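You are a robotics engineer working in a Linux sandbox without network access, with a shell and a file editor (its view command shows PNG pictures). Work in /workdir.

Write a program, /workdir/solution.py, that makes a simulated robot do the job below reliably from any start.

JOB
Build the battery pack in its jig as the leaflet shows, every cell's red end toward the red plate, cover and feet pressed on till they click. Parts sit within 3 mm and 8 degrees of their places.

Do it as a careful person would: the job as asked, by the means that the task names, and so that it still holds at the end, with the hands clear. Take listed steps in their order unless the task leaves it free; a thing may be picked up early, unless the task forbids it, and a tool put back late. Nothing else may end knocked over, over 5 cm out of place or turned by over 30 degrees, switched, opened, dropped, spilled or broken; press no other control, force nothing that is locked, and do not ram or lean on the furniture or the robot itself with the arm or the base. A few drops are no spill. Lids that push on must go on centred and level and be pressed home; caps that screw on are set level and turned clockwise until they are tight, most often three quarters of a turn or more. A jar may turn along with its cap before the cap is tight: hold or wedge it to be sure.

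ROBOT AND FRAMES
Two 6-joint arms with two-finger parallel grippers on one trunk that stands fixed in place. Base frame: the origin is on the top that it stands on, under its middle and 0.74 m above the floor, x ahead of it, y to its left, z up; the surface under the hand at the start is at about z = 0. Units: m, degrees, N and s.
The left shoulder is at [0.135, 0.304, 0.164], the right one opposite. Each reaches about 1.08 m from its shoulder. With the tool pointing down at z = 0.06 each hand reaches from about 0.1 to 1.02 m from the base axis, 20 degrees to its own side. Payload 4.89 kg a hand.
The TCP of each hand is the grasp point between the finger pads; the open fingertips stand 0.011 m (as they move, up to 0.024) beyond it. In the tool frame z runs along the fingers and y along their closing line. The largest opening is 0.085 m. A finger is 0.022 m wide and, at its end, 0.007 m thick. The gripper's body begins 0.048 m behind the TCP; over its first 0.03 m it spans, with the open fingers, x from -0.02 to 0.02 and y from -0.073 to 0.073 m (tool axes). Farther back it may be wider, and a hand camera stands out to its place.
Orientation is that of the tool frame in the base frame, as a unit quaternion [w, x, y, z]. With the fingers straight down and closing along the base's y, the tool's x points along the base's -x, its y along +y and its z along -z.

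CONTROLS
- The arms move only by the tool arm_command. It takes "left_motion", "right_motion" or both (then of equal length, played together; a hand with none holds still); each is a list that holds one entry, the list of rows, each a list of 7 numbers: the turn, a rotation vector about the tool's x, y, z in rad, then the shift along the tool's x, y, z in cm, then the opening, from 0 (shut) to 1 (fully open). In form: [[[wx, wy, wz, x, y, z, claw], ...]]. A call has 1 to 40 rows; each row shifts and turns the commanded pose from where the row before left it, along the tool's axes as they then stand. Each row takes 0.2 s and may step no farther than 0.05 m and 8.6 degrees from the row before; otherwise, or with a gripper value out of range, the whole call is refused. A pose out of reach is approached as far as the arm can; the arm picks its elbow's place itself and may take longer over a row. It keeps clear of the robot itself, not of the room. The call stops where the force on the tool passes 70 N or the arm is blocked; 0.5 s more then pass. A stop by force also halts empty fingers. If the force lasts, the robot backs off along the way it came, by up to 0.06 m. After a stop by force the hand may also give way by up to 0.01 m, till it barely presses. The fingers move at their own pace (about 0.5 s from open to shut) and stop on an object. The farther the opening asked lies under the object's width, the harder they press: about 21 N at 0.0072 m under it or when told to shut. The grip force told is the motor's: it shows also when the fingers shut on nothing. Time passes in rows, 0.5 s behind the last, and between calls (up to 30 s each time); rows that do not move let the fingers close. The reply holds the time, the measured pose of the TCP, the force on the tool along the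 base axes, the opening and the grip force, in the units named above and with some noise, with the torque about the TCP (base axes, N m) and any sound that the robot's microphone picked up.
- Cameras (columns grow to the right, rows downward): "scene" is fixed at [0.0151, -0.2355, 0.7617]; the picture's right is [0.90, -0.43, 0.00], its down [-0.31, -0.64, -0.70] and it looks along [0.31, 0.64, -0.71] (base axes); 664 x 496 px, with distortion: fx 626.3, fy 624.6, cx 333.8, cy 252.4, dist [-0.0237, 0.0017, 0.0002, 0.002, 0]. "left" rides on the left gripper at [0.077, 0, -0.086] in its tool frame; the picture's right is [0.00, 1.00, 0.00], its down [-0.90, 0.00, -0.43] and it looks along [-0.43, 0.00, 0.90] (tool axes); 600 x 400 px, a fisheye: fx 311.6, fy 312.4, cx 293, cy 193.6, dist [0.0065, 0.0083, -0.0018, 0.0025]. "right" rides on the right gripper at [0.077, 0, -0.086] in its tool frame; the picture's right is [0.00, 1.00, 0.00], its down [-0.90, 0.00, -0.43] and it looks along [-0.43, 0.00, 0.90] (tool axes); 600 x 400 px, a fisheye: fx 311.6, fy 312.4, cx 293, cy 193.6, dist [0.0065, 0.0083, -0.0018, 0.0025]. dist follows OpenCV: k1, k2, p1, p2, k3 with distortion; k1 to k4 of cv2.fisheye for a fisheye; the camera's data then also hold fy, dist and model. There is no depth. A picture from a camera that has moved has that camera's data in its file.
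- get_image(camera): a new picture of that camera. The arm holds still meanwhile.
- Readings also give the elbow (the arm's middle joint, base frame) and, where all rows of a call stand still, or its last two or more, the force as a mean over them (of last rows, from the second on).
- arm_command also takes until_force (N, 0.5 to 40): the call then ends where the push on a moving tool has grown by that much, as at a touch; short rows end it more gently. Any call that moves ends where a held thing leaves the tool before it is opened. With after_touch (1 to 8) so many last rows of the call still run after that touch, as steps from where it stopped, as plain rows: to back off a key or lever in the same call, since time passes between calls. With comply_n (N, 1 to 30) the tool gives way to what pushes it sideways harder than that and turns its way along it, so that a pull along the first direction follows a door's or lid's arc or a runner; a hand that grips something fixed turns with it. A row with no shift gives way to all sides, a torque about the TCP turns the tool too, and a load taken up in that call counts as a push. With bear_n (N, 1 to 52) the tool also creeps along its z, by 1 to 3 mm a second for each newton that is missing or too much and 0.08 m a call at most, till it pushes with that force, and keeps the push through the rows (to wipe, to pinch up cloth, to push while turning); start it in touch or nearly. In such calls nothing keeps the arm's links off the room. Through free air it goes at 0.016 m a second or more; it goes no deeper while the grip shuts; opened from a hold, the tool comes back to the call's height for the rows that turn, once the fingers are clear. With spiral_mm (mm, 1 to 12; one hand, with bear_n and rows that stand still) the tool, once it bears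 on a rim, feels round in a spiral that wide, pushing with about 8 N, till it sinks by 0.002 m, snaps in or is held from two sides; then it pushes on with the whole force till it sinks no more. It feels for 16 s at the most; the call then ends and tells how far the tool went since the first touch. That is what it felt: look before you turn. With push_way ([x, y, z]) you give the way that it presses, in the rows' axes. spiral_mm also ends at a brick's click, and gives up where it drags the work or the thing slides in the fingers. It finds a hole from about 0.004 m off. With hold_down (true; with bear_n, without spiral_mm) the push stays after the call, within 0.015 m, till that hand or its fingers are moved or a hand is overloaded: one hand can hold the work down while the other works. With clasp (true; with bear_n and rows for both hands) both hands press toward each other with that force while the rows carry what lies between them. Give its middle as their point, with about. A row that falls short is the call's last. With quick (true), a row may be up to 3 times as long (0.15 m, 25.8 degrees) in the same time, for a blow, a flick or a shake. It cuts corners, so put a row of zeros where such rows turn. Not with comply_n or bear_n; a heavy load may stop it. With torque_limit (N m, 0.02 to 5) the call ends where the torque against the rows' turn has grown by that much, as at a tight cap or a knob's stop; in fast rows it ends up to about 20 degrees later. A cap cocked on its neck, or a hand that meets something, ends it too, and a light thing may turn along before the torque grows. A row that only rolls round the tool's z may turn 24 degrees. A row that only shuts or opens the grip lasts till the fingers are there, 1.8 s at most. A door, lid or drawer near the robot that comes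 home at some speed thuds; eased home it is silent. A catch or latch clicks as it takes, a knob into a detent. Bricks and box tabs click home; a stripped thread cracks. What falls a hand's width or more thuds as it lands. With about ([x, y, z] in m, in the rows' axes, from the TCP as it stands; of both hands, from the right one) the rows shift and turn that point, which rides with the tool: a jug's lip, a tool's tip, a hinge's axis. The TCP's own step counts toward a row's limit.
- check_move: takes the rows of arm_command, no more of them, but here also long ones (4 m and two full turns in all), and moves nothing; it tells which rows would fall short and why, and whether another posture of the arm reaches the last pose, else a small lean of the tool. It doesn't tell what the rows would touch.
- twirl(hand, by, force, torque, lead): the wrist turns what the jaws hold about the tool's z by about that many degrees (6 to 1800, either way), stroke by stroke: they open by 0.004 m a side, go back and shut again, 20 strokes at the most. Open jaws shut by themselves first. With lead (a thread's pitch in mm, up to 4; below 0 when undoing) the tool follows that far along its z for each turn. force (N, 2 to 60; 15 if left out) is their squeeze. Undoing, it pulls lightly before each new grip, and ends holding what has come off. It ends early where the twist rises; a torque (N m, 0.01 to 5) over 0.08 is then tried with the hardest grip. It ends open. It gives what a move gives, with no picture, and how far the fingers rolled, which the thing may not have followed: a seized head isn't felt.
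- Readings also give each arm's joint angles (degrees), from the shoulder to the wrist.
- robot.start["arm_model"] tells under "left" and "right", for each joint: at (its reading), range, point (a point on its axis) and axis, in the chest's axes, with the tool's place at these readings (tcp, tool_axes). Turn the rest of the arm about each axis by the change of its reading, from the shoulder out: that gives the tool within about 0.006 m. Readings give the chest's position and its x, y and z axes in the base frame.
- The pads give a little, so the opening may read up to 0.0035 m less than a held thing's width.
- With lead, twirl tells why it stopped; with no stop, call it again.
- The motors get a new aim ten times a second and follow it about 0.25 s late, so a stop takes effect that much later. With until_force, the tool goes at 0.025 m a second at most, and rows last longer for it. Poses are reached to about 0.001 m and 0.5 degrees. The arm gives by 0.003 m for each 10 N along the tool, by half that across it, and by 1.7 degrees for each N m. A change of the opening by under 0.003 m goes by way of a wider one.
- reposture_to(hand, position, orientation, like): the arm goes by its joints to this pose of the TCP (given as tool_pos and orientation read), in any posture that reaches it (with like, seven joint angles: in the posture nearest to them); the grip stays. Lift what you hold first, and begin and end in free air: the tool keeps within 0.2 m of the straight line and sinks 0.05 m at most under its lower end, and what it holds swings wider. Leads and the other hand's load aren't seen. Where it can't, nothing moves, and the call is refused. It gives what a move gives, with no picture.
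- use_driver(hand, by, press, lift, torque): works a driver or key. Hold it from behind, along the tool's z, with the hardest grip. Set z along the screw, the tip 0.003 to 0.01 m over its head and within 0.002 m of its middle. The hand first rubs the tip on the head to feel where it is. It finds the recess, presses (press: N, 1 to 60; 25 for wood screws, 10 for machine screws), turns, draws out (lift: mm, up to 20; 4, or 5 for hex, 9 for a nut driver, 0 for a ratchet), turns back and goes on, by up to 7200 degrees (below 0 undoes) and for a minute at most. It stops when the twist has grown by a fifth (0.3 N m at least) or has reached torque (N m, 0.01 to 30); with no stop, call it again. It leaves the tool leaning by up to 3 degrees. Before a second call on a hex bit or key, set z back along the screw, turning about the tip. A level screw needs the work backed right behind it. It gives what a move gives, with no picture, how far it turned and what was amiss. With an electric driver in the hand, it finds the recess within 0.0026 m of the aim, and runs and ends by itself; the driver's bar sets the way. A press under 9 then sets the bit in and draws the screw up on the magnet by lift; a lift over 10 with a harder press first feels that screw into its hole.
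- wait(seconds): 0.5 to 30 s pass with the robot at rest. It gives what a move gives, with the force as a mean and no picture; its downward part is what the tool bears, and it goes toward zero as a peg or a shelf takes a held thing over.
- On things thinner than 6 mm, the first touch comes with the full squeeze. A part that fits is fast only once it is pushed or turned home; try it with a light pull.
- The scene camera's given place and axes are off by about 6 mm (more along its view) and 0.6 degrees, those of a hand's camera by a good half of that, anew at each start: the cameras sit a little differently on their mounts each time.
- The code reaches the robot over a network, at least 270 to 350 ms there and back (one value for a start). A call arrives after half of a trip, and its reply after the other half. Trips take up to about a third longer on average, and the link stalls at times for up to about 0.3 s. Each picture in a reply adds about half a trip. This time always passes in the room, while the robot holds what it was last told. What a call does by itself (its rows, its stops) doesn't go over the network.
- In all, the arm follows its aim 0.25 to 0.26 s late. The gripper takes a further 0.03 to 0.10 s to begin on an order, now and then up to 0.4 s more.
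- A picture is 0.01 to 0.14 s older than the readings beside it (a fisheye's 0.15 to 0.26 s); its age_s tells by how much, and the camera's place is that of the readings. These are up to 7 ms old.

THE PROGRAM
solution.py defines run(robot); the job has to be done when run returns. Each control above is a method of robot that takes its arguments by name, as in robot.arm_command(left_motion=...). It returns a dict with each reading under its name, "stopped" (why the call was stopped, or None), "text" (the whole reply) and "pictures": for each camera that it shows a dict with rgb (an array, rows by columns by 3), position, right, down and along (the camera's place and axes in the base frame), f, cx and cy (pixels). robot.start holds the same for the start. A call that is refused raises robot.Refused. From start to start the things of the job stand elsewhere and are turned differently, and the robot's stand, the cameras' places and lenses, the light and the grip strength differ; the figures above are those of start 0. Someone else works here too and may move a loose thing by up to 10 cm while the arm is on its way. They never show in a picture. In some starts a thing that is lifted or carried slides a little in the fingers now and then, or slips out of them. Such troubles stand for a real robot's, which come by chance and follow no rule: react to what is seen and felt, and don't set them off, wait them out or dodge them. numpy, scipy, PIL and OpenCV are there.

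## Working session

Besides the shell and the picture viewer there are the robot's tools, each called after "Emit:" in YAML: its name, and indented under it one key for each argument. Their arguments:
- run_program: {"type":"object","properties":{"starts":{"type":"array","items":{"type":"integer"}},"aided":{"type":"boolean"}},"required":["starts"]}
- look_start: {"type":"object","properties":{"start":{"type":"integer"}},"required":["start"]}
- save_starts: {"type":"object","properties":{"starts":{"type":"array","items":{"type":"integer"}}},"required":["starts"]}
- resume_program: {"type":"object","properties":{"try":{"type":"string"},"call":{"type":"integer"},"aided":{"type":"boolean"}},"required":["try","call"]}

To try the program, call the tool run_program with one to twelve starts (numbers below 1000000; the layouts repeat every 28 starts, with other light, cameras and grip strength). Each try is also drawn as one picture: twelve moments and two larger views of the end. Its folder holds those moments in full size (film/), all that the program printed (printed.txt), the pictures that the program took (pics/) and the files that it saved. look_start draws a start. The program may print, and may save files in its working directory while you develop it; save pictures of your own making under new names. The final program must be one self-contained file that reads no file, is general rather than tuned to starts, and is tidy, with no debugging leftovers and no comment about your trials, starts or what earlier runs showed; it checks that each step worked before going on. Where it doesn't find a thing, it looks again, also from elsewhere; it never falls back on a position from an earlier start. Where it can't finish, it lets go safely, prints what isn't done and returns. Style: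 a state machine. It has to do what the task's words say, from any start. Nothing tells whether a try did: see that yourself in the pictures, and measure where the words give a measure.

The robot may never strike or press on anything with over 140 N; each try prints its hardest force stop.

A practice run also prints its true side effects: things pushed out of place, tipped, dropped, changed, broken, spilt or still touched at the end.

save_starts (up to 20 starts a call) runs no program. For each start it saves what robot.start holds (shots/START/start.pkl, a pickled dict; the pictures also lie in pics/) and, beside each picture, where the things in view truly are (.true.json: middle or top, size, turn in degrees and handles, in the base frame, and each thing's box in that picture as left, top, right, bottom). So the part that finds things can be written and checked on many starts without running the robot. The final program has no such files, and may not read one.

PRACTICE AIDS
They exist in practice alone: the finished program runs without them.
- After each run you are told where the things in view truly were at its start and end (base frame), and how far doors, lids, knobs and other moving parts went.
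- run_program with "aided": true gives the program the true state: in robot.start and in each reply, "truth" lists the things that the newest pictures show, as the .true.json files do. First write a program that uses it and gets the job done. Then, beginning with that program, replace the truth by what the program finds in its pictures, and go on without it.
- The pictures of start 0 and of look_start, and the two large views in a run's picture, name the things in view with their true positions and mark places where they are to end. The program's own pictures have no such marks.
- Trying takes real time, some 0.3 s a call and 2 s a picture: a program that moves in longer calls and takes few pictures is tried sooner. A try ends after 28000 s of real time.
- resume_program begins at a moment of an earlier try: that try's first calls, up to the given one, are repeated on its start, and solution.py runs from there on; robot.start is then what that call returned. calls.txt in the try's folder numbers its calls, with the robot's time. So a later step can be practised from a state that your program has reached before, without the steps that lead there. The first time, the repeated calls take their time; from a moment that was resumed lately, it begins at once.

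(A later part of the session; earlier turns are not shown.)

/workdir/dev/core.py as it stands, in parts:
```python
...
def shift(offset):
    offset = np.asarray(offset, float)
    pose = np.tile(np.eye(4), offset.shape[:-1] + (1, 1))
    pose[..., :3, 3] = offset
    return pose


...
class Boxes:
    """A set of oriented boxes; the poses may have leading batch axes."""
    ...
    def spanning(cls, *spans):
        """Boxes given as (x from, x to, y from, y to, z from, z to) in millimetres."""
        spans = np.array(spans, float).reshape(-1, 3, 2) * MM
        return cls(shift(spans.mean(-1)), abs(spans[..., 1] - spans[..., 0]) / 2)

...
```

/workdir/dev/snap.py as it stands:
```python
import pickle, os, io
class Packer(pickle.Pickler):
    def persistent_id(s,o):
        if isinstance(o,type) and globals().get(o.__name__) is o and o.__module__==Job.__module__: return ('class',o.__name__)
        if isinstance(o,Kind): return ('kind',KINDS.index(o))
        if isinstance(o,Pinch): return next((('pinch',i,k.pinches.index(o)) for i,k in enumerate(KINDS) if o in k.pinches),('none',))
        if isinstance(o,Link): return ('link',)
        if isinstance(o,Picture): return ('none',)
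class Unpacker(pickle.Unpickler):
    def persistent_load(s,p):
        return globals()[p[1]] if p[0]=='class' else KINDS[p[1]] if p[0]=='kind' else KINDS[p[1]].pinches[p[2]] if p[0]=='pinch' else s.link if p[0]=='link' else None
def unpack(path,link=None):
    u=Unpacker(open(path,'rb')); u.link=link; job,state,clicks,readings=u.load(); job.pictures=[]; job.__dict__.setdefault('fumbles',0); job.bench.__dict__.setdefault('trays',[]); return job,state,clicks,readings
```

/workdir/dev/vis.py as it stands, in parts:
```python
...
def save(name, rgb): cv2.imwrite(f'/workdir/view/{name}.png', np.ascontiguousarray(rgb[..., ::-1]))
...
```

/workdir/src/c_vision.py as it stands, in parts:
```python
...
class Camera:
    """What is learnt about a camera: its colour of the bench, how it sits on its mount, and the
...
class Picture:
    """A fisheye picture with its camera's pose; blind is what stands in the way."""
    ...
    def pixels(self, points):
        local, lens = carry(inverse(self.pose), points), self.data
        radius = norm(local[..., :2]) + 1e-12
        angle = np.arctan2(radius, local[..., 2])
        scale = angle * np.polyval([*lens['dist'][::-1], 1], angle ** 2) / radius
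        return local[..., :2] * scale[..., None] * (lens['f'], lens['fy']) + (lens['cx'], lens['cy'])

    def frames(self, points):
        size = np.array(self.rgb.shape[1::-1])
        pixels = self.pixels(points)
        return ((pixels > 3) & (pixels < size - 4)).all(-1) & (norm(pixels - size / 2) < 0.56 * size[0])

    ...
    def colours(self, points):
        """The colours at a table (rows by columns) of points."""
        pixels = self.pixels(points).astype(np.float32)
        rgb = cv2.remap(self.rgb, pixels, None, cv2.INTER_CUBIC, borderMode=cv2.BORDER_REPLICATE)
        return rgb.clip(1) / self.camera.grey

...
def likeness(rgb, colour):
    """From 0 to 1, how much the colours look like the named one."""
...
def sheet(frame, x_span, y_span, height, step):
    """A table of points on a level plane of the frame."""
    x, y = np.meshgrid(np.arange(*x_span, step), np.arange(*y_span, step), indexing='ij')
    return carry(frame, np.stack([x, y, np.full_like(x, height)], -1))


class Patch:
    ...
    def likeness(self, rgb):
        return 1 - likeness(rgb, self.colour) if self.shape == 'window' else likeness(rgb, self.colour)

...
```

Emit:
run_program:
  starts: [224,230,232,233,236,238,239,240,243,244,246,248]

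```text
start 224: the program ran to its end; ended at 816 s after 490 calls; force stops 0; side effects: none; picture: runs/045_start224/film.png
truly, at the start (base frame, m): black contact plate middle [0.273, 0.422, 0.013], turned -6.0 degrees; blue contact plate middle [0.194, 0.43, 0.013], turned -6.0 degrees; yellow contact plate middle [0.313, 0.418, 0.013], turned -6.0 degrees; red contact plate middle [0.233, 0.426, 0.013], turned -6.0 degrees; green protection board middle [0.391, 0.225, 0.016], turned -85.0 degrees; white thermal fuse middle [0.353, 0.414, 0.013], turned -96.0 degrees; teal lithium cell middle [0.324, 0.317, 0.013], turned 5.0 degrees; teal lithium cell middle [0.327, 0.278, 0.013], turned 5.0 degrees; teal lithium cell middle [0.331, 0.239, 0.013], turned -175.0 degrees; teal lithium cell middle [0.334, 0.2, 0.013], turned 5.0 degrees; teal lithium cell middle [0.338, 0.161, 0.013], turned -175.0 degrees; teal lithium cell middle [0.341, 0.123, 0.013], turned 5.0 degrees; pack cover middle [0.472, 0.194, 0.009], turned -86.0 degrees; pack foot middle [0.497, 0.338, 0.006], turned -93.0 degrees; pack foot middle [0.395, 0.528, 0.006], turned -101.0 degrees; contact rack middle [0.273, 0.422, 0.005], turned -96.0 degrees
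truly, at the end (base frame, m): black contact plate middle [0.237, 0.329, 0.018], turned -90.0 degrees; blue contact plate middle [0.237, 0.256, 0.018], turned -90.0 degrees; yellow contact plate middle [0.237, 0.184, 0.018], turned -90.0 degrees; red contact plate middle [0.237, 0.11, 0.018], turned -90.0 degrees; green protection board middle [0.262, 0.255, 0.02], turned -90.0 degrees; white thermal fuse middle [0.261, 0.152, 0.018], turned -90.0 degrees; teal lithium cell middle [0.248, 0.22, 0.018], turned -90.0 degrees; teal lithium cell middle [0.247, 0.147, 0.018], turned -90.0 degrees; teal lithium cell middle [0.226, 0.293, 0.018], turned -90.0 degrees; teal lithium cell middle [0.227, 0.22, 0.018], turned -90.0 degrees; teal lithium cell middle [0.247, 0.293, 0.018], turned -90.0 degrees; teal lithium cell middle [0.226, 0.147, 0.018], turned -90.0 degrees; pack cover middle [0.24, 0.22, 0.025], turned -90.0 degrees; pack foot middle [0.232, 0.318, 0.036], turned -55.0 degrees; pack foot middle [0.232, 0.122, 0.036], turned -45.0 degrees; green main board middle [0.445, -0.3, 0.018], turned -90.0 degrees
The battery pack is built.

start 230: the program ran to its end; ended at 906 s after 523 calls; force stops 0; side effects: none; picture: runs/045_start230/film.png
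truly, at the start (base frame, m): black contact plate middle [0.32, 0.465, 0.013], turned -18.0 degrees; blue contact plate middle [0.243, 0.489, 0.013], turned -18.0 degrees; yellow contact plate middle [0.358, 0.453, 0.013], turned -18.0 degrees; red contact plate middle [0.282, 0.477, 0.013], turned -18.0 degrees; green protection board middle [0.405, 0.247, 0.016], turned -94.0 degrees; white thermal fuse middle [0.396, 0.441, 0.013], turned -108.0 degrees; teal lithium cell middle [0.353, 0.348, 0.013], turned -4.0 degrees; teal lithium cell middle [0.35, 0.309, 0.013], turned -4.0 degrees; teal lithium cell middle [0.348, 0.27, 0.013], turned 176.0 degrees; teal lithium cell middle [0.345, 0.231, 0.013], turned -4.0 degrees; teal lithium cell middle [0.342, 0.192, 0.013], turned 176.0 degrees; teal lithium cell middle [0.34, 0.153, 0.013], turned -4.0 degrees; pack cover middle [0.472, 0.22, 0.009], turned -90.0 degrees; pack foot middle [0.471, 0.372, 0.006], turned -93.0 degrees; pack foot middle [0.459, 0.401, 0.006], turned -93.0 degrees; contact rack middle [0.32, 0.465, 0.005], turned -108.0 degrees
truly, at the end (base frame, m): black contact plate middle [0.237, 0.33, 0.018], turned 90.0 degrees; blue contact plate middle [0.236, 0.257, 0.018], turned -90.0 degrees; yellow contact plate middle [0.237, 0.184, 0.018], turned -90.0 degrees; red contact plate middle [0.237, 0.111, 0.018], turned -90.0 degrees; green protection board middle [0.261, 0.255, 0.02], turned -90.0 degrees; teal lithium cell middle [0.248, 0.147, 0.018], turned -90.0 degrees; teal lithium cell middle [0.248, 0.22, 0.018], turned -90.0 degrees; teal lithium cell middle [0.226, 0.221, 0.018], turned -90.0 degrees; teal lithium cell middle [0.248, 0.293, 0.018], turned -90.0 degrees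; teal lithium cell middle [0.227, 0.148, 0.018], turned -90.0 degrees; pack cover middle [0.24, 0.22, 0.025], turned -90.0 degrees; pack foot middle [0.232, 0.318, 0.036], turned -61.0 degrees; pack foot middle [0.232, 0.122, 0.036], turned -14.0 degrees; green main board middle [0.445, -0.3, 0.018], turned -90.0 degrees; netbook leaflet middle [0.614, -0.28, 0.133], turned -90.0 degrees; board rest middle [0.445, -0.3, 0.006], turned -90.0 degrees
The battery pack is built.

start 232: the program ran to its end; ended at 895 s after 539 calls; force stops 0; side effects: none; picture: runs/045_start232/film.png
truly, at the start (base frame, m): black contact plate middle [0.245, 0.43, 0.013], turned 26.0 degrees; blue contact plate middle [0.173, 0.395, 0.013], turned 26.0 degrees; yellow contact plate middle [0.281, 0.447, 0.013], turned 26.0 degrees; red contact plate middle [0.209, 0.412, 0.013], turned 26.0 degrees; green protection board middle [0.385, 0.195, 0.016], turned -92.0 degrees; white thermal fuse middle [0.317, 0.465, 0.013], turned -64.0 degrees; teal lithium cell middle [0.329, 0.294, 0.013], turned -2.0 degrees; teal lithium cell middle [0.328, 0.255, 0.013], turned -2.0 degrees; teal lithium cell middle [0.327, 0.216, 0.013], turned 178.0 degrees; teal lithium cell middle [0.325, 0.177, 0.013], turned -2.0 degrees; teal lithium cell middle [0.324, 0.138, 0.013], turned 178.0 degrees; teal lithium cell middle [0.323, 0.099, 0.013], turned -2.0 degrees; pack cover middle [0.462, 0.256, 0.009], turned -84.0 degrees; pack foot middle [0.395, 0.349, 0.006], turned -107.0 degrees; pack foot middle [0.395, 0.506, 0.006], turned -124.0 degrees; contact rack middle [0.245, 0.43, 0.005], turned -64.0 degrees
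truly, at the end (base frame, m): black contact plate middle [0.237, 0.329, 0.018], turned 90.0 degrees; blue contact plate middle [0.236, 0.257, 0.018], turned 90.0 degrees; yellow contact plate middle [0.236, 0.184, 0.018], turned 90.0 degrees; red contact plate middle [0.237, 0.111, 0.018], turned -90.0 degrees; green protection board middle [0.261, 0.255, 0.02], turned -90.0 degrees; white thermal fuse middle [0.261, 0.152, 0.018], turned -90.0 degrees; teal lithium cell middle [0.247, 0.147, 0.018], turned -90.0 degrees; teal lithium cell middle [0.225, 0.292, 0.018], turned -90.0 degrees; teal lithium cell middle [0.247, 0.221, 0.018], turned -90.0 degrees; teal lithium cell middle [0.226, 0.22, 0.018], turned -90.0 degrees; teal lithium cell middle [0.246, 0.293, 0.018], turned -90.0 degrees; teal lithium cell middle [0.225, 0.148, 0.018], turned -90.0 degrees; pack cover middle [0.24, 0.22, 0.025], turned -90.0 degrees; pack foot middle [0.232, 0.318, 0.036], turned -107.0 degrees; pack foot middle [0.232, 0.122, 0.036], turned -49.0 degrees; green main board middle [0.445, -0.3, 0.018], turned -90.0 degrees
The battery pack is built.

start 233: the program ran to its end; ended at 810 s after 464 calls; force stops 0; side effects: none; picture: runs/045_start233/film.png
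truly, at the start (base frame, m): black contact plate middle [0.339, 0.472, 0.013], turned 12.0 degrees; blue contact plate middle [0.261, 0.455, 0.013], turned 12.0 degrees; yellow contact plate middle [0.378, 0.48, 0.013], turned 12.0 degrees; red contact plate middle [0.3, 0.464, 0.013], turned 12.0 degrees; green protection board middle [0.407, 0.233, 0.016], turned -94.0 degrees; white thermal fuse middle [0.417, 0.489, 0.013], turned -78.0 degrees; teal lithium cell middle [0.355, 0.335, 0.013], turned -4.0 degrees; teal lithium cell middle [0.352, 0.296, 0.013], turned -4.0 degrees; teal lithium cell middle [0.349, 0.257, 0.013], turned 176.0 degrees; teal lithium cell middle [0.346, 0.218, 0.013], turned -4.0 degrees; teal lithium cell middle [0.344, 0.179, 0.013], turned 176.0 degrees; teal lithium cell middle [0.341, 0.141, 0.013], turned -4.0 degrees; pack cover middle [0.472, 0.22, 0.009], turned -90.0 degrees; pack foot middle [0.409, 0.388, 0.006], turned -117.0 degrees; pack foot middle [0.482, 0.474, 0.006], turned -105.0 degrees; contact rack middle [0.339, 0.472, 0.005], turned -78.0 degrees
truly, at the end (base frame, m): black contact plate middle [0.237, 0.33, 0.018], turned 90.0 degrees; blue contact plate middle [0.237, 0.257, 0.018], turned 90.0 degrees; yellow contact plate middle [0.237, 0.184, 0.018], turned 90.0 degrees; red contact plate middle [0.237, 0.111, 0.018], turned -90.0 degrees; green protection board middle [0.262, 0.256, 0.02], turned -90.0 degrees; white thermal fuse middle [0.262, 0.152, 0.018], turned -90.0 degrees; teal lithium cell middle [0.247, 0.148, 0.018], turned -90.0 degrees; teal lithium cell middle [0.226, 0.293, 0.018], turned -90.0 degrees; teal lithium cell middle [0.248, 0.221, 0.018], turned -90.0 degrees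; teal lithium cell middle [0.226, 0.22, 0.018], turned -90.0 degrees; teal lithium cell middle [0.247, 0.294, 0.018], turned -90.0 degrees; teal lithium cell middle [0.227, 0.147, 0.018], turned -90.0 degrees; pack cover middle [0.24, 0.22, 0.025], turned -90.0 degrees; pack foot middle [0.232, 0.318, 0.036], turned -97.0 degrees; pack foot middle [0.233, 0.122, 0.036], turned -152.0 degrees; green main board middle [0.445, -0.3, 0.018], turned -90.0 degrees
The battery pack is built.

start 236: the program ran to its end; ended at 982 s after 571 calls; force stops 0; side effects: none; picture: runs/045_start236/film.png
truly, at the start (base frame, m): black contact plate middle [0.276, 0.658, 0.013], turned -16.0 degrees; blue contact plate middle [0.199, 0.679, 0.013], turned -16.0 degrees; yellow contact plate middle [0.314, 0.647, 0.013], turned -16.0 degrees; red contact plate middle [0.237, 0.668, 0.013], turned -16.0 degrees; green protection board middle [0.4, 0.396, 0.016], turned -82.0 degrees; white thermal fuse middle [0.353, 0.636, 0.013], turned -106.0 degrees; teal lithium cell middle [0.329, 0.485, 0.013], turned 8.0 degrees; teal lithium cell middle [0.334, 0.446, 0.013], turned 8.0 degrees; teal lithium cell middle [0.339, 0.408, 0.013], turned -172.0 degrees; teal lithium cell middle [0.345, 0.369, 0.013], turned 8.0 degrees; teal lithium cell middle [0.35, 0.33, 0.013], turned -172.0 degrees; teal lithium cell middle [0.355, 0.292, 0.013], turned 8.0 degrees; pack cover middle [0.472, 0.42, 0.009], turned -90.0 degrees; pack foot middle [0.437, 0.625, 0.006], turned -56.0 degrees; pack foot middle [0.489, 0.674, 0.006], turned -113.0 degrees; contact rack middle [0.276, 0.658, 0.005], turned -106.0 degrees
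truly, at the end (base frame, m): green protection board middle [0.262, 0.456, 0.02], turned -90.0 degrees; pack cover middle [0.24, 0.42, 0.025], turned -90.0 degrees; pack foot middle [0.232, 0.518, 0.036], turned -24.0 degrees; pack foot middle [0.232, 0.322, 0.036], turned -3.0 degrees; grey netbook speaker middle [0.458, -0.305, 0.005], turned -95.0 degrees; purple usb board middle [0.336, -0.406, 0.015], turned -90.0 degrees; grey netbook speaker middle [0.458, -0.385, 0.005], turned -85.0 degrees; green main board middle [0.445, -0.1, 0.018], turned -90.0 degrees; card rest middle [0.282, -0.348, 0.006], turned -90.0 degrees; board rest middle [0.445, -0.1, 0.006], turned -90.0 degrees; blue netbook chassis middle [0.288, -0.1, 0.014], turned -90.0 degrees; netbook leaflet middle [0.614, -0.08, 0.133], turned -90.0 degrees
GRASP: the left arm was stopped: stopped in row 7 (left hand): the held thing left the tool; the commanded pose is now the measured one
The battery pack is built.

start 238: the program ran to its end; ended at 1257 s after 807 calls; force stops 0; side effects: none; picture: runs/045_start238/film.png
truly, at the start (base frame, m): black contact plate middle [0.235, 0.448, 0.013], turned -23.0 degrees; blue contact plate middle [0.161, 0.479, 0.013], turned -23.0 degrees; yellow contact plate middle [0.272, 0.432, 0.013], turned -23.0 degrees; red contact plate middle [0.198, 0.463, 0.013], turned -23.0 degrees; green protection board middle [0.394, 0.172, 0.016], turned -88.0 degrees; white thermal fuse middle [0.309, 0.417, 0.013], turned -113.0 degrees; teal lithium cell middle [0.331, 0.267, 0.013], turned 2.0 degrees; teal lithium cell middle [0.333, 0.228, 0.013], turned 2.0 degrees; teal lithium cell middle [0.335, 0.189, 0.013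], turned -178.0 degrees; teal lithium cell middle [0.336, 0.15, 0.013], turned 2.0 degrees; teal lithium cell middle [0.338, 0.111, 0.013], turned -178.0 degrees; teal lithium cell middle [0.339, 0.072, 0.013], turned 2.0 degrees; pack cover middle [0.466, 0.208, 0.009], turned -87.0 degrees; pack foot middle [0.363, 0.525, 0.006], turned -58.0 degrees; pack foot middle [0.341, 0.32, 0.006], turned -123.0 degrees; slim netbook battery middle [0.467, -0.055, 0.006], turned -90.0 degrees
truly, at the end (base frame, m): black contact plate middle [0.237, 0.33, 0.018], turned -90.0 degrees; blue contact plate middle [0.237, 0.257, 0.018], turned -90.0 degrees; yellow contact plate middle [0.237, 0.184, 0.018], turned -90.0 degrees; red contact plate middle [0.237, 0.111, 0.018], turned -90.0 degrees; green protection board middle [0.262, 0.255, 0.02], turned -90.0 degrees; white thermal fuse middle [0.262, 0.152, 0.018], turned -90.0 degrees; teal lithium cell middle [0.247, 0.22, 0.018], turned -90.0 degrees; teal lithium cell middle [0.247, 0.148, 0.018], turned -90.0 degrees; teal lithium cell middle [0.227, 0.293, 0.018], turned -90.0 degrees; teal lithium cell middle [0.226, 0.22, 0.018], turned -90.0 degrees; teal lithium cell middle [0.248, 0.293, 0.018], turned -90.0 degrees; teal lithium cell middle [0.226, 0.148, 0.018], turned -90.0 degrees; pack cover middle [0.24, 0.22, 0.025], turned -90.0 degrees; pack foot middle [0.232, 0.122, 0.036], turned 14.0 degrees; pack foot middle [0.232, 0.318, 0.036], turned -133.0 degrees; green main board middle [0.445, -0.3, 0.018], turned -90.0 degrees
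PLAN: no grip takes the blue plate to its seat
DISLODGE: the blue plate cannot be reached with the fingertips
The battery pack is built.

start 239: the program ran to its end; ended at 941 s after 538 calls; force stops 0; side effects: none; picture: runs/045_start239/film.png
truly, at the start (base frame, m): black contact plate middle [0.242, 0.684, 0.013], turned 7.0 degrees; blue contact plate middle [0.162, 0.674, 0.013], turned 7.0 degrees; yellow contact plate middle [0.281, 0.689, 0.013], turned 7.0 degrees; red contact plate middle [0.202, 0.679, 0.013], turned 7.0 degrees; green protection board middle [0.394, 0.443, 0.016], turned -96.0 degrees; white thermal fuse middle [0.321, 0.695, 0.013], turned -83.0 degrees; teal lithium cell middle [0.345, 0.546, 0.013], turned -6.0 degrees; teal lithium cell middle [0.341, 0.508, 0.013], turned -6.0 degrees; teal lithium cell middle [0.337, 0.469, 0.013], turned 174.0 degrees; teal lithium cell middle [0.333, 0.43, 0.013], turned -6.0 degrees; teal lithium cell middle [0.329, 0.391, 0.013], turned 174.0 degrees; teal lithium cell middle [0.324, 0.352, 0.013], turned -6.0 degrees; pack cover middle [0.465, 0.405, 0.009], turned -92.0 degrees; pack foot middle [0.409, 0.701, 0.006], turned -111.0 degrees; pack foot middle [0.465, 0.695, 0.006], turned -122.0 degrees; slim netbook battery middle [0.467, 0.145, 0.006], turned -90.0 degrees
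truly, at the end (base frame, m): green protection board middle [0.262, 0.455, 0.02], turned -90.0 degrees; pack cover middle [0.24, 0.42, 0.025], turned -90.0 degrees; pack foot middle [0.233, 0.322, 0.036], turned -80.0 degrees; pack foot middle [0.232, 0.518, 0.036], turned -13.0 degrees; grey netbook speaker middle [0.458, -0.305, 0.005], turned -95.0 degrees; purple usb board middle [0.336, -0.406, 0.015], turned -90.0 degrees; grey netbook speaker middle [0.458, -0.385, 0.005], turned -85.0 degrees; card rest middle [0.282, -0.348, 0.006], turned -90.0 degrees; green main board middle [0.445, -0.1, 0.018], turned -90.0 degrees; board rest middle [0.445, -0.1, 0.006], turned -90.0 degrees; blue netbook chassis middle [0.288, -0.1, 0.014], turned -90.0 degrees; netbook leaflet middle [0.614, -0.08, 0.133], turned -90.0 degrees
GRASP: the left arm was stopped: stopped in row 7 (left hand): the held thing left the tool; the commanded pose is now the measured one
GRASP: the right arm was stopped: stopped in row 8 (right hand): the held thing left the tool; the commanded pose is now the measured one
The battery pack is built.

start 240: the program ran to its end; ended at 993 s after 573 calls; force stops 0; side effects: none; picture: runs/045_start240/film.png
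truly, at the start (base frame, m): black contact plate middle [0.28, 0.64, 0.013], turned -30.0 degrees; blue contact plate middle [0.211, 0.68, 0.013], turned -30.0 degrees; yellow contact plate middle [0.315, 0.62, 0.013], turned -30.0 degrees; red contact plate middle [0.246, 0.66, 0.013], turned -30.0 degrees; green protection board middle [0.406, 0.372, 0.016], turned -86.0 degrees; white thermal fuse middle [0.35, 0.6, 0.013], turned -120.0 degrees; teal lithium cell middle [0.341, 0.465, 0.013], turned 4.0 degrees; teal lithium cell middle [0.343, 0.426, 0.013], turned 4.0 degrees; teal lithium cell middle [0.346, 0.387, 0.013], turned -176.0 degrees; teal lithium cell middle [0.349, 0.348, 0.013], turned 4.0 degrees; teal lithium cell middle [0.352, 0.309, 0.013], turned -176.0 degrees; teal lithium cell middle [0.355, 0.27, 0.013], turned 4.0 degrees; pack cover middle [0.48, 0.414, 0.009], turned -89.0 degrees; pack foot middle [0.412, 0.661, 0.006], turned -72.0 degrees; pack foot middle [0.426, 0.715, 0.006], turned -64.0 degrees; netbook leaflet middle [0.614, -0.08, 0.133], turned -90.0 degrees
truly, at the end (base frame, m): green protection board middle [0.261, 0.454, 0.02], turned -90.0 degrees; pack cover middle [0.24, 0.42, 0.025], turned -90.0 degrees; pack foot middle [0.232, 0.322, 0.036], turned -30.0 degrees; grey netbook speaker middle [0.458, -0.305, 0.005], turned -95.0 degrees; purple usb board middle [0.336, -0.406, 0.015], turned -90.0 degrees; grey netbook speaker middle [0.458, -0.385, 0.005], turned -85.0 degrees; card rest middle [0.282, -0.348, 0.006], turned -90.0 degrees; green main board middle [0.445, -0.1, 0.018], turned -90.0 degrees; board rest middle [0.445, -0.1, 0.006], turned -90.0 degrees; blue netbook chassis middle [0.288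, -0.1, 0.014], turned -90.0 degrees; netbook leaflet middle [0.614, -0.08, 0.133], turned -90.0 degrees
INSERT: the blue plate does not go in
The battery pack is built.

start 243: the program ran to its end; ended at 955 s after 576 calls; force stops 0; side effects: none; picture: runs/045_start243/film.png
truly, at the start (base frame, m): black contact plate middle [0.244, 0.434, 0.013], turned -2.0 degrees; blue contact plate middle [0.164, 0.437, 0.013], turned -2.0 degrees; yellow contact plate middle [0.284, 0.432, 0.013], turned -2.0 degrees; red contact plate middle [0.204, 0.435, 0.013], turned -2.0 degrees; green protection board middle [0.396, 0.242, 0.016], turned -96.0 degrees; white thermal fuse middle [0.324, 0.431, 0.013], turned -92.0 degrees; teal lithium cell middle [0.348, 0.345, 0.013], turned -6.0 degrees; teal lithium cell middle [0.344, 0.306, 0.013], turned -6.0 degrees; teal lithium cell middle [0.34, 0.268, 0.013], turned 174.0 degrees; teal lithium cell middle [0.335, 0.229, 0.013], turned -6.0 degrees; teal lithium cell middle [0.331, 0.19, 0.013], turned 174.0 degrees; teal lithium cell middle [0.327, 0.151, 0.013], turned -6.0 degrees; pack cover middle [0.472, 0.22, 0.009], turned -90.0 degrees; pack foot middle [0.444, 0.502, 0.006], turned -122.0 degrees; pack foot middle [0.371, 0.524, 0.006], turned -54.0 degrees; contact rack middle [0.244, 0.434, 0.005], turned -92.0 degrees
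truly, at the end (base frame, m): black contact plate middle [0.237, 0.33, 0.018], turned -90.0 degrees; blue contact plate middle [0.236, 0.257, 0.018], turned -90.0 degrees; yellow contact plate middle [0.237, 0.184, 0.018], turned -90.0 degrees; red contact plate middle [0.236, 0.111, 0.018], turned -90.0 degrees; green protection board middle [0.261, 0.255, 0.02], turned -90.0 degrees; white thermal fuse middle [0.261, 0.152, 0.018], turned -90.0 degrees; teal lithium cell middle [0.226, 0.147, 0.018], turned -90.0 degrees; teal lithium cell middle [0.247, 0.22, 0.018], turned -90.0 degrees; teal lithium cell middle [0.226, 0.294, 0.018], turned -90.0 degrees; teal lithium cell middle [0.247, 0.147, 0.018], turned -90.0 degrees; teal lithium cell middle [0.248, 0.293, 0.018], turned -90.0 degrees; teal lithium cell middle [0.226, 0.22, 0.018], turned -90.0 degrees; pack cover middle [0.24, 0.22, 0.025], turned -90.0 degrees; pack foot middle [0.232, 0.318, 0.036], turned -95.0 degrees; pack foot middle [0.233, 0.122, 0.036], turned 17.0 degrees; green main board middle [0.445, -0.3, 0.018], turned -90.0 degrees
The battery pack is built.

start 244: the program ran to its end; ended at 905 s after 518 calls; force stops 0; side effects: none; picture: runs/045_start244/film.png
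truly, at the start (base frame, m): black contact plate middle [0.273, 0.657, 0.013], turned -14.0 degrees; blue contact plate middle [0.196, 0.677, 0.013], turned -14.0 degrees; yellow contact plate middle [0.312, 0.647, 0.013], turned -14.0 degrees; red contact plate middle [0.234, 0.667, 0.013], turned -14.0 degrees; green protection board middle [0.405, 0.432, 0.016], turned -96.0 degrees; white thermal fuse middle [0.351, 0.637, 0.013], turned -104.0 degrees; teal lithium cell middle [0.356, 0.535, 0.013], turned -6.0 degrees; teal lithium cell middle [0.352, 0.496, 0.013], turned -6.0 degrees; teal lithium cell middle [0.348, 0.457, 0.013], turned 174.0 degrees; teal lithium cell middle [0.344, 0.419, 0.013], turned -6.0 degrees; teal lithium cell middle [0.34, 0.38, 0.013], turned 174.0 degrees; teal lithium cell middle [0.336, 0.341, 0.013], turned -6.0 degrees; pack cover middle [0.472, 0.42, 0.009], turned -90.0 degrees; pack foot middle [0.43, 0.699, 0.006], turned -64.0 degrees; pack foot middle [0.478, 0.654, 0.006], turned -55.0 degrees; contact rack middle [0.273, 0.657, 0.005], turned -104.0 degrees
truly, at the end (base frame, m): green protection board middle [0.262, 0.455, 0.02], turned -90.0 degrees; pack cover middle [0.24, 0.42, 0.025], turned -90.0 degrees; pack foot middle [0.232, 0.322, 0.036], turned -31.0 degrees; pack foot middle [0.232, 0.518, 0.036], turned 3.0 degrees; grey netbook speaker middle [0.458, -0.305, 0.005], turned -95.0 degrees; purple usb board middle [0.336, -0.406, 0.015], turned -90.0 degrees; grey netbook speaker middle [0.458, -0.385, 0.005], turned -85.0 degrees; card rest middle [0.282, -0.348, 0.006], turned -90.0 degrees; green main board middle [0.445, -0.1, 0.018], turned -90.0 degrees; board rest middle [0.445,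 -0.1, 0.006], turned -90.0 degrees; blue netbook chassis middle [0.288, -0.1, 0.014], turned -90.0 degrees; netbook leaflet middle [0.614, -0.08, 0.133], turned -90.0 degrees
The battery pack is built.

start 246: the program ran to its end; ended at 957 s after 533 calls; force stops 0; side effects: none; picture: runs/045_start246/film.png
truly, at the start (base frame, m): black contact plate middle [0.263, 0.678, 0.013], turned 5.0 degrees; blue contact plate middle [0.184, 0.671, 0.013], turned 5.0 degrees; yellow contact plate middle [0.303, 0.682, 0.013], turned 5.0 degrees; red contact plate middle [0.223, 0.675, 0.013], turned 5.0 degrees; green protection board middle [0.403, 0.385, 0.016], turned -97.0 degrees; white thermal fuse middle [0.343, 0.685, 0.013], turned -85.0 degrees; teal lithium cell middle [0.357, 0.489, 0.013], turned -7.0 degrees; teal lithium cell middle [0.352, 0.45, 0.013], turned -7.0 degrees; teal lithium cell middle [0.347, 0.412, 0.013], turned 173.0 degrees; teal lithium cell middle [0.342, 0.373, 0.013], turned -7.0 degrees; teal lithium cell middle [0.338, 0.334, 0.013], turned 173.0 degrees; teal lithium cell middle [0.333, 0.295, 0.013], turned -7.0 degrees; pack cover middle [0.472, 0.42, 0.009], turned -90.0 degrees; pack foot middle [0.414, 0.673, 0.006], turned -64.0 degrees; pack foot middle [0.401, 0.721, 0.006], turned -67.0 degrees; blower fan middle [0.378, 0.102, 0.005], turned -86.0 degrees
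truly, at the end (base frame, m): green protection board middle [0.262, 0.455, 0.02], turned -90.0 degrees; pack cover middle [0.24, 0.42, 0.025], turned -90.0 degrees; pack foot middle [0.232, 0.322, 0.036], turned -34.0 degrees; grey netbook speaker middle [0.458, -0.305, 0.005], turned -95.0 degrees; purple usb board middle [0.336, -0.406, 0.015], turned -90.0 degrees; grey netbook speaker middle [0.458, -0.385, 0.005], turned -85.0 degrees; green main board middle [0.445, -0.1, 0.018], turned -90.0 degrees; card rest middle [0.282, -0.348, 0.006], turned -90.0 degrees; board rest middle [0.445, -0.1, 0.006], turned -90.0 degrees; blue netbook chassis middle [0.288, -0.1, 0.014], turned -90.0 degrees; netbook leaflet middle [0.614, -0.08, 0.133], turned -90.0 degrees
INSERT: the left arm was stopped: stopped in row 1 (left hand): the held thing left the tool; the commanded pose is now the measured one
CARRY: the left arm was stopped: stopped in row 17 (left hand): the held thing left the tool; the commanded pose is now the measured one
The battery pack is built.

start 248: the program ran to its end; ended at 813 s after 471 calls; force stops 0; side effects: none; picture: runs/045_start248/film.png
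truly, at the start (base frame, m): black contact plate middle [0.259, 0.455, 0.013], turned 20.0 degrees; blue contact plate middle [0.184, 0.427, 0.013], turned 20.0 degrees; yellow contact plate middle [0.296, 0.469, 0.013], turned 20.0 degrees; red contact plate middle [0.221, 0.441, 0.013], turned 20.0 degrees; green protection board middle [0.386, 0.173, 0.016], turned -89.0 degrees; white thermal fuse middle [0.334, 0.483, 0.013], turned -70.0 degrees; teal lithium cell middle [0.325, 0.269, 0.013], turned 1.0 degrees; teal lithium cell middle [0.326, 0.23, 0.013], turned 1.0 degrees; teal lithium cell middle [0.327, 0.191, 0.013], turned -179.0 degrees; teal lithium cell middle [0.328, 0.152, 0.013], turned 1.0 degrees; teal lithium cell middle [0.329, 0.113, 0.013], turned -179.0 degrees; teal lithium cell middle [0.33, 0.074, 0.013], turned 1.0 degrees; pack cover middle [0.459, 0.173, 0.009], turned -89.0 degrees; pack foot middle [0.398, 0.446, 0.006], turned -105.0 degrees; pack foot middle [0.388, 0.382, 0.006], turned -100.0 degrees; slim netbook battery middle [0.467, -0.055, 0.006], turned -90.0 degrees
truly, at the end (base frame, m): blue contact plate middle [0.236, 0.257, 0.018], turned 91.0 degrees; green protection board middle [0.262, 0.256, 0.02], turned -90.0 degrees; teal lithium cell middle [0.247, 0.147, 0.018], turned -90.0 degrees; teal lithium cell middle [0.226, 0.293, 0.018], turned -90.0 degrees; teal lithium cell middle [0.247, 0.22, 0.018], turned -90.0 degrees; teal lithium cell middle [0.226, 0.22, 0.018], turned -90.0 degrees; teal lithium cell middle [0.247, 0.293, 0.018], turned -90.0 degrees; teal lithium cell middle [0.226, 0.147, 0.018], turned -90.0 degrees; pack cover middle [0.24, 0.22, 0.025], turned -90.0 degrees; pack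 foot middle [0.232, 0.122, 0.036], turned -33.0 degrees; pack foot middle [0.232, 0.318, 0.036], turned -165.0 degrees; green main board middle [0.445, -0.3, 0.018], turned -90.0 degrees; netbook leaflet middle [0.614, -0.28, 0.133], turned -90.0 degrees; board rest middle [0.445, -0.3, 0.006], turned -90.0 degrees; blue netbook chassis middle [0.288, -0.3, 0.014], turned -90.0 degrees; blower fan middle [0.378, -0.098, 0.005], turned -86.0 degrees
GRASP: the foot is not between the fingers
The battery pack is built.
```

```bash
cd /workdir; ls runs/045_start236; ls runs/045_start236/pics | wc -l; ls runs/045_start236/pics | tail -40; ls runs/045_start236/film; head -5 runs/045_start236/calls.txt; cat runs/045_start236/pics/$(ls runs/045_start236/pics | grep json | tail -1)
```

```text
calls.txt
film
film.png
pics
printed.txt
solution.py
140
402_left.json
402_left.png
405_left.json
405_left.png
411_left.json
411_left.png
418_left.json
418_left.png
435_left.json
435_left.png
438_left.json
438_left.png
443_left.json
443_left.png
451_left.json
451_left.png
485_left.json
485_left.png
490_left.json
490_left.png
503_left.json
503_left.png
534_left.json
534_left.png
541_right.json
541_right.png
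548_right.json
548_right.png
561_right.json
561_right.png
564_right.json
564_right.png
571_left.json
571_left.png
580_left.json
580_left.png
602_left.json
602_left.png
609_left.json
609_left.png
00_0s.png
01_37s.png
02_73s.png
03_102s.png
04_160s.png
05_225s.png
06_322s.png
07_448s.png
08_630s.png
09_739s.png
10_874s.png
11_982s.png
1 3.2 s check_move
2 6.4 s arm_command
3 6.8 s check_move
4 9.6 s arm_command
5 9.9 s get_image
{"position": [0.3025, 0.2615, 0.1545], "right": [-0.6405, -0.768, -0.0038], "down": [-0.625, 0.5184, 0.5836], "along": [-0.4463, 0.3761, -0.812], "f": 311.6, "cx": 293.0, "cy": 193.6, "fy": 312.4, "dist": [0.0065, 0.0083, -0.0018, 0.0025], "model": "fisheye", "age_s": 0.19}
```

```bash
cd /workdir/dev; cat > r6.py <<'E'
from vis import *
import os
def load(f):
    d=json.load(open(f[:-4]+'.json')); d['rgb']=cv2.imread(f)[...,::-1].copy()
    c=Camera(d); c.grey=np.full(3,d['rgb'].mean(),np.float32); return Picture(d,c,Boxes.spanning((0,1,0,1,-900,-800)))
def rect(p,J,z=0.022):
    pts=sheet(J,(-0.04,0.04),(-0.13,0.13),z,0.0004)[::-1,::-1]
    px=p.pixels(pts).astype(np.float32)
    im=cv2.remap(p.data['rgb'],px,None,cv2.INTER_CUBIC); im[~p.frames(pts)]=0
    return im,likeness(p.colours(pts),'teal')*p.frames(pts),likeness(p.colours(pts),'white')*p.frames(pts)
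run=sys.argv[1]; out=[]
for s in sys.argv[2:]:
    J=shift([0.24,0.42 if int(s)%28 in(12,15,16,20,22) else 0.22,0])
    fs=sorted([f for f in glob.glob(f'/workdir/runs/{run}_start{s}/pics/*.png') if 'scene' not in f],key=lambda f:int(os.path.basename(f).split('_')[0]))
    R=[(f,)+rect(load(f),J) for f in fs]
    teal=np.array([r[2].mean() for r in R]); k=int(teal.argmax())
    last=max(i for i in range(len(R)) if teal[i]>0.55*teal.max())
    first=min(i for i in range(8,len(R)) if teal[i]>0.02)
    ims=[]
    for i in (first-2,k if k!=last else last-1,last):
        im=(255*np.clip(R[i][1]/np.percentile(R[i][1],99),0,1)**0.75).astype(np.uint8); cv2.putText(im,f'{s} {os.path.basename(R[i][0])}',(3,14),0,0.5,(255,255,0)); ims.append(im)
    out.append(np.hstack(ims))
save('a',np.vstack(out))
E
python3 r6.py 045 230 236 239 240 244 246 248
```

```text
/workdir/dev/r6.py:21: RuntimeWarning: invalid value encountered in divide
  im=(255*np.clip(R[i][1]/np.percentile(R[i][1],99),0,1)**0.75).astype(np.uint8); cv2.putText(im,f'{s} {os.path.basename(R[i][0])}',(3,14),0,0.5,(255,255,0)); ims.append(im)
/workdir/dev/r6.py:21: RuntimeWarning: invalid value encountered in cast
  im=(255*np.clip(R[i][1]/np.percentile(R[i][1],99),0,1)**0.75).astype(np.uint8); cv2.putText(im,f'{s} {os.path.basename(R[i][0])}',(3,14),0,0.5,(255,255,0)); ims.append(im)
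```

View /workdir/view/a.png

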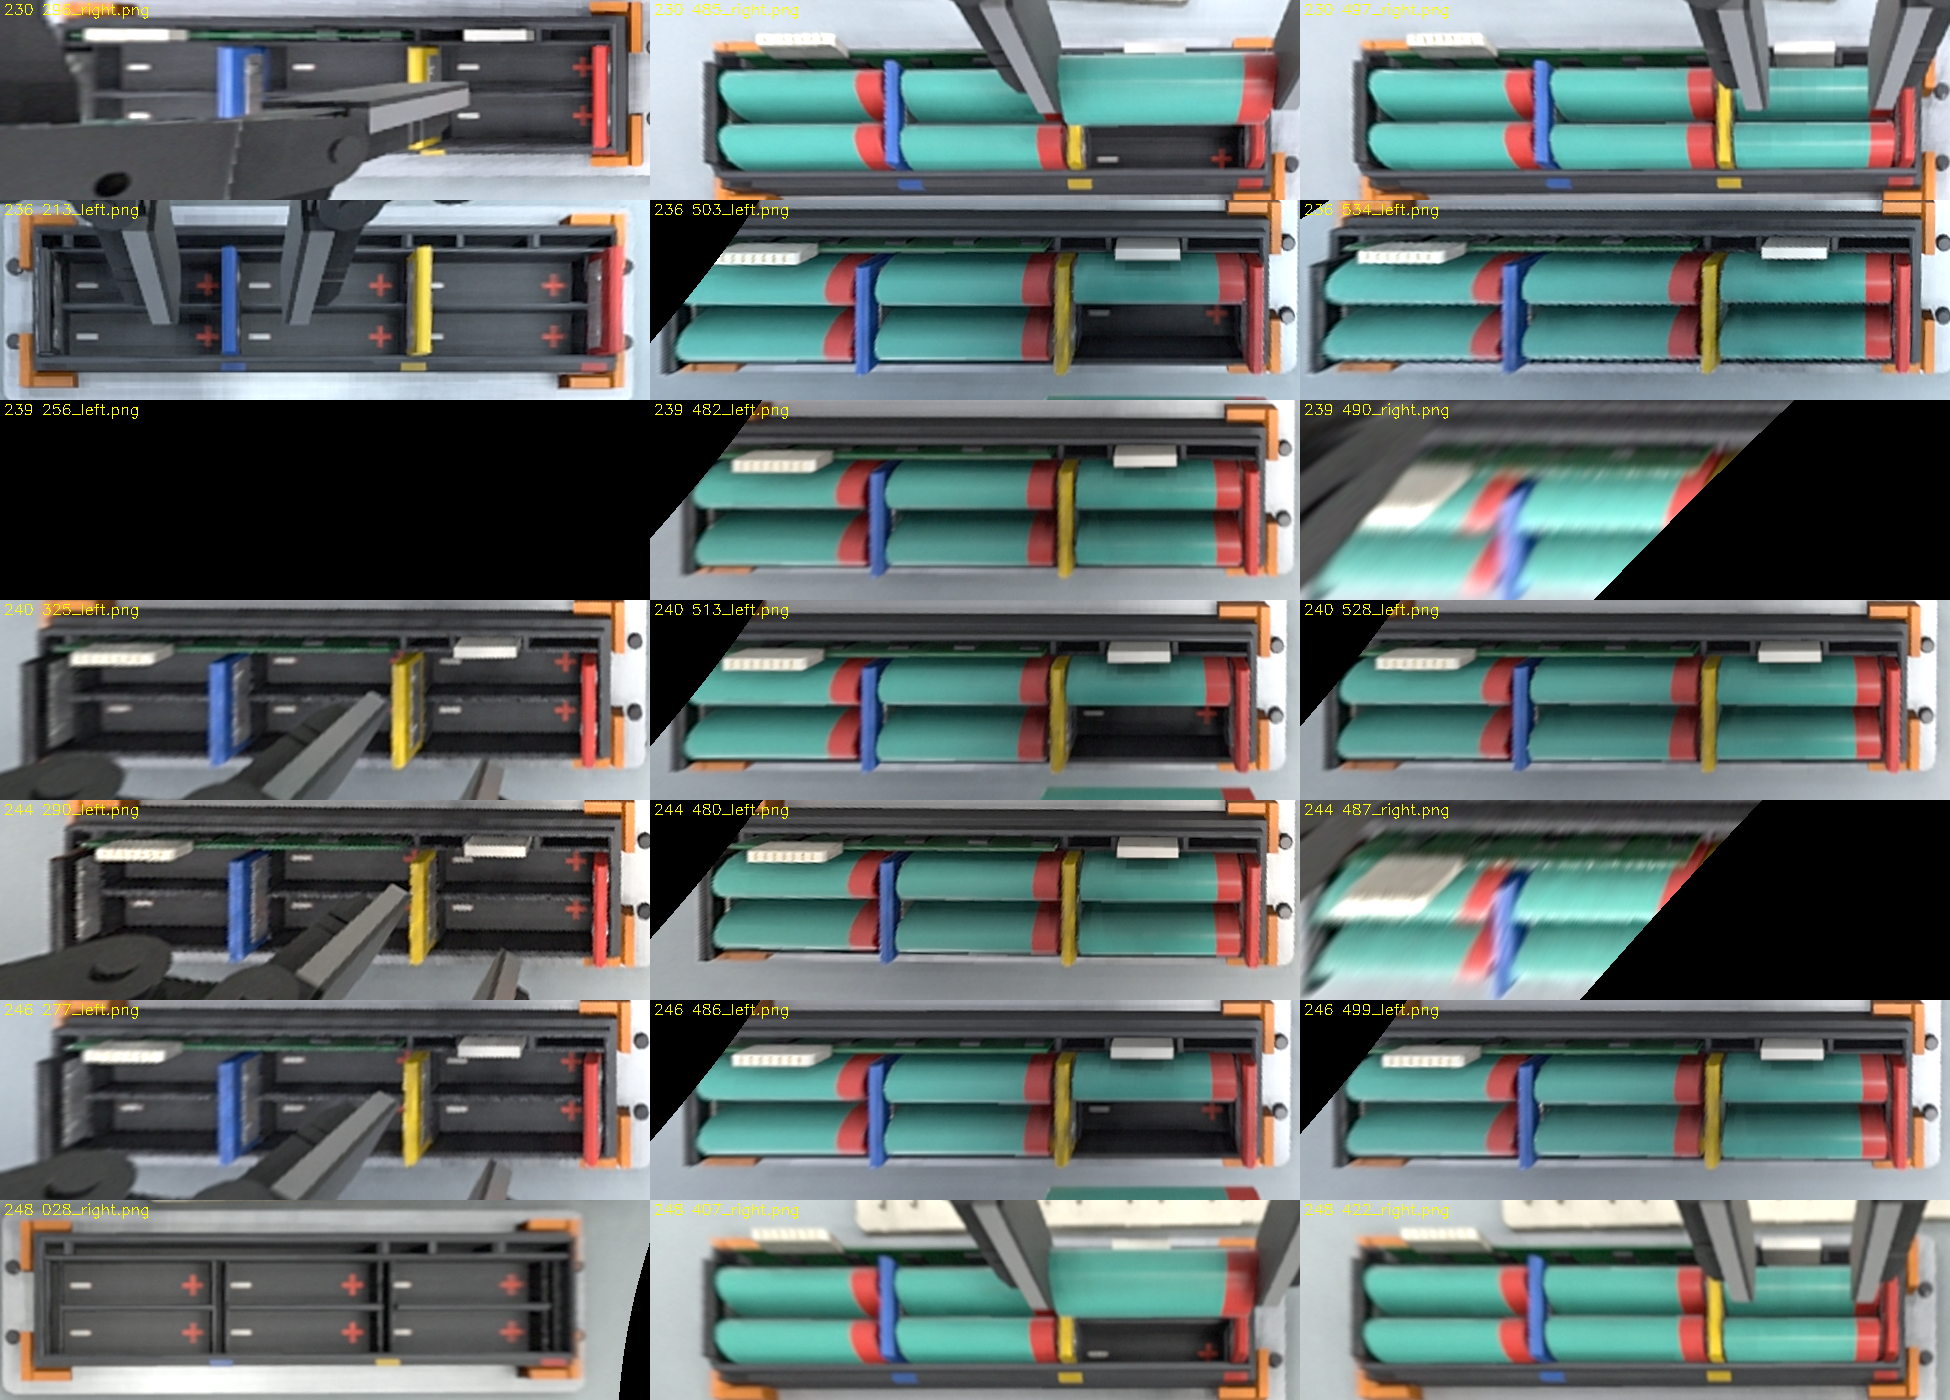

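```bash
cd /workdir; python3 - <<'E'
import cv2,numpy as np,glob
ims=[]
for s in (240,246):
    im=cv2.imread(f'runs/045_start{s}/film.png'); ims.append(im[600:1000,0:640])
cv2.imwrite('view/b.png',cv2.resize(np.hstack(ims),None,fx=1.5,fy=1.5,interpolation=cv2.INTER_CUBIC))
E
awk '{print $4}' runs/045_start238/calls.txt | uniq -c | awk '$1>5' ; grep -n "" runs/045_start238/calls.txt | sed -n '150,520p' | awk '{printf "%s:%s ", $2, substr($4,1,3)} END{print ""}' | cut -c1-4000
```

```text
      6 arm_command
     13 arm_command
      6 arm_command
      6 arm_command
      6 arm_command
      8 arm_command
     33 check_move
      6 arm_command
     10 arm_command
      9 arm_command
      6 arm_command
      7 arm_command
      6 arm_command
      6 arm_command
      6 arm_command
      6 arm_command
      8 arm_command
     13 arm_command
      7 arm_command
      6 arm_command
294.2:arm 294.5:che 297.6:arm 297.9:get 300.1:arm 301.3:arm 302.6:arm 303.9:arm 305.0:arm 308.6:arm 310.1:arm 312.2:arm 312.6:che 314.3:arm 315.3:arm 318.2:arm 320.0:arm 321.5:arm 321.9:get 324.0:arm 324.5:che 325.1:che 325.5:che 326.2:che 327.9:arm 328.3:che 328.8:che 329.2:che 329.6:che 331.6:arm 332.0:che 338.2:arm 338.6:che 339.0:che 339.6:che 339.9:che 341.7:arm 342.1:che 342.5:che 343.1:che 343.4:che 345.2:arm 345.5:che 345.9:che 346.3:che 346.7:che 348.4:arm 348.8:che 349.2:che 349.5:che 349.9:che 351.6:arm 352.2:che 352.6:che 353.0:che 353.4:che 355.1:arm 355.7:che 356.1:che 356.5:che 356.9:che 361.7:arm 362.1:che 362.4:che 362.8:che 363.2:che 368.1:arm 368.5:che 368.9:che 369.3:che 369.9:che 375.0:arm 375.7:che 376.1:che 376.5:che 377.0:che 381.9:arm 382.6:che 383.0:che 383.4:che 383.8:che 388.4:arm 388.8:che 389.2:che 389.6:che 390.0:che 394.9:arm 395.3:che 395.7:che 396.1:che 396.4:che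 401.1:arm 401.5:che 401.9:che 402.4:che 402.8:che 407.6:arm 408.0:che 408.4:che 408.8:che 409.3:che 413.9:arm 414.5:che 414.9:che 415.4:che 415.8:che 420.1:arm 420.5:che 421.1:che 421.7:che 422.1:che 427.0:arm 427.6:che 428.0:che 428.4:che 428.7:che 433.3:arm 433.7:che 434.1:che 434.7:che 435.1:che 440.1:arm 440.5:che 440.9:che 441.3:che 441.7:che 446.5:arm 446.9:che 447.3:che 447.9:che 448.2:che 452.9:arm 453.4:che 454.0:che 454.4:che 454.8:che 459.3:arm 459.7:che 460.1:che 460.5:che 460.9:che 465.6:arm 466.0:che 466.6:che 466.9:che 467.3:che 471.6:arm 472.0:che 472.4:che 472.8:che 473.2:che 476.9:arm 478.5:che 478.9:che 479.3:che 479.9:che 480.3:che 480.6:che 481.0:che 481.6:che 482.0:che 482.4:che 482.8:che 483.2:che 483.6:che 484.0:che 484.4:che 484.8:che 485.7:che 486.8:che 487.4:che 487.8:che 489.5:che 489.9:che 490.3:che 491.1:che 491.5:che 491.9:che 492.5:che 492.9:che 493.2:che 493.6:che 494.2:che 494.6:che 495.0:che 499.9:arm 500.2:get 500.9:che 505.6:arm 505.9:get 506.6:che 512.3:arm 512.6:get 523.7:arm 524.1:che 524.5:che 525.0:che 525.4:che 527.2:arm 527.9:che 528.4:che 528.8:che 529.3:che 531.1:arm 531.5:che 537.8:arm 538.1:che 538.5:che 539.1:che 539.5:che 541.3:arm 541.7:che 542.1:che 542.6:che 543.0:che 544.8:arm 545.2:che 545.6:che 546.0:che 546.4:che 548.2:arm 548.6:che 548.9:che 549.3:che 549.7:che 551.5:arm 552.1:che 552.5:che 552.9:che 553.3:che 555.1:arm 555.8:che 556.2:che 556.6:che 557.0:che 562.4:arm 562.7:che 563.1:che 563.5:che 563.9:che 569.3:arm 569.7:che 570.1:che 570.5:che 571.1:che 576.3:arm 577.0:che 577.4:che 577.8:che 578.2:che 583.2:arm 583.9:che 584.3:che 584.7:che 585.1:che 590.4:arm 590.8:che 591.1:che 591.5:che 592.1:che 596.9:arm 597.3:che 597.7:che 598.3:che 598.6:che 603.6:arm 604.0:che 604.3:che 604.7:che 605.1:che 609.8:arm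 610.2:che 610.6:che 611.0:che 611.4:che 616.3:arm 616.9:che 617.2:che 617.7:che 618.1:che 622.7:arm 623.3:che 623.7:che 624.1:che 624.5:che 629.2:arm 629.5:che 629.9:che 630.5:che 630.9:che 635.5:arm 635.9:che 636.3:che 636.9:che 637.2:che 641.8:arm 642.1:che 647.8:arm 648.2:che 648.5:get 650.4:arm 651.8:arm 653.1:arm 654.4:arm 656.0:arm 658.3:arm 658.6:che 660.9:arm 663.0:arm 665.4:arm 667.1:arm 669.6:arm 670.0:che 672.7:arm 673.0:get 673.7:che 677.0:arm 677.4:get 678.0:che 683.5:arm 683.8:get 705.0:arm 705.4:che 710.0:arm 710.4:che 716.7:arm 717.1:che 717.5:get 719.4:arm 721.1:arm 722.3:arm 723.6:arm 724.9:arm 726.1:arm 727.4:arm 728.9:arm 730.5:arm 733.0:arm 733.5:che 738.9:arm 739.3:che 744.2:arm 746.2:arm 747.9:arm 749.2:arm 750.5:arm 751.7:arm 753.4:arm 755.1:arm 758.3:arm 758.7:che 763.0:arm 763.3:che 768.2:arm 768.5:get 770.6:arm 771.9:arm 773.0:arm 776.7:arm 778.2:arm 780.2:arm 780.7:che 782.2:arm 783.2:arm 786.1:arm 787.9:arm 789.4:arm 789.7:get 792.4:arm 792.8:che 796.7:arm 
```

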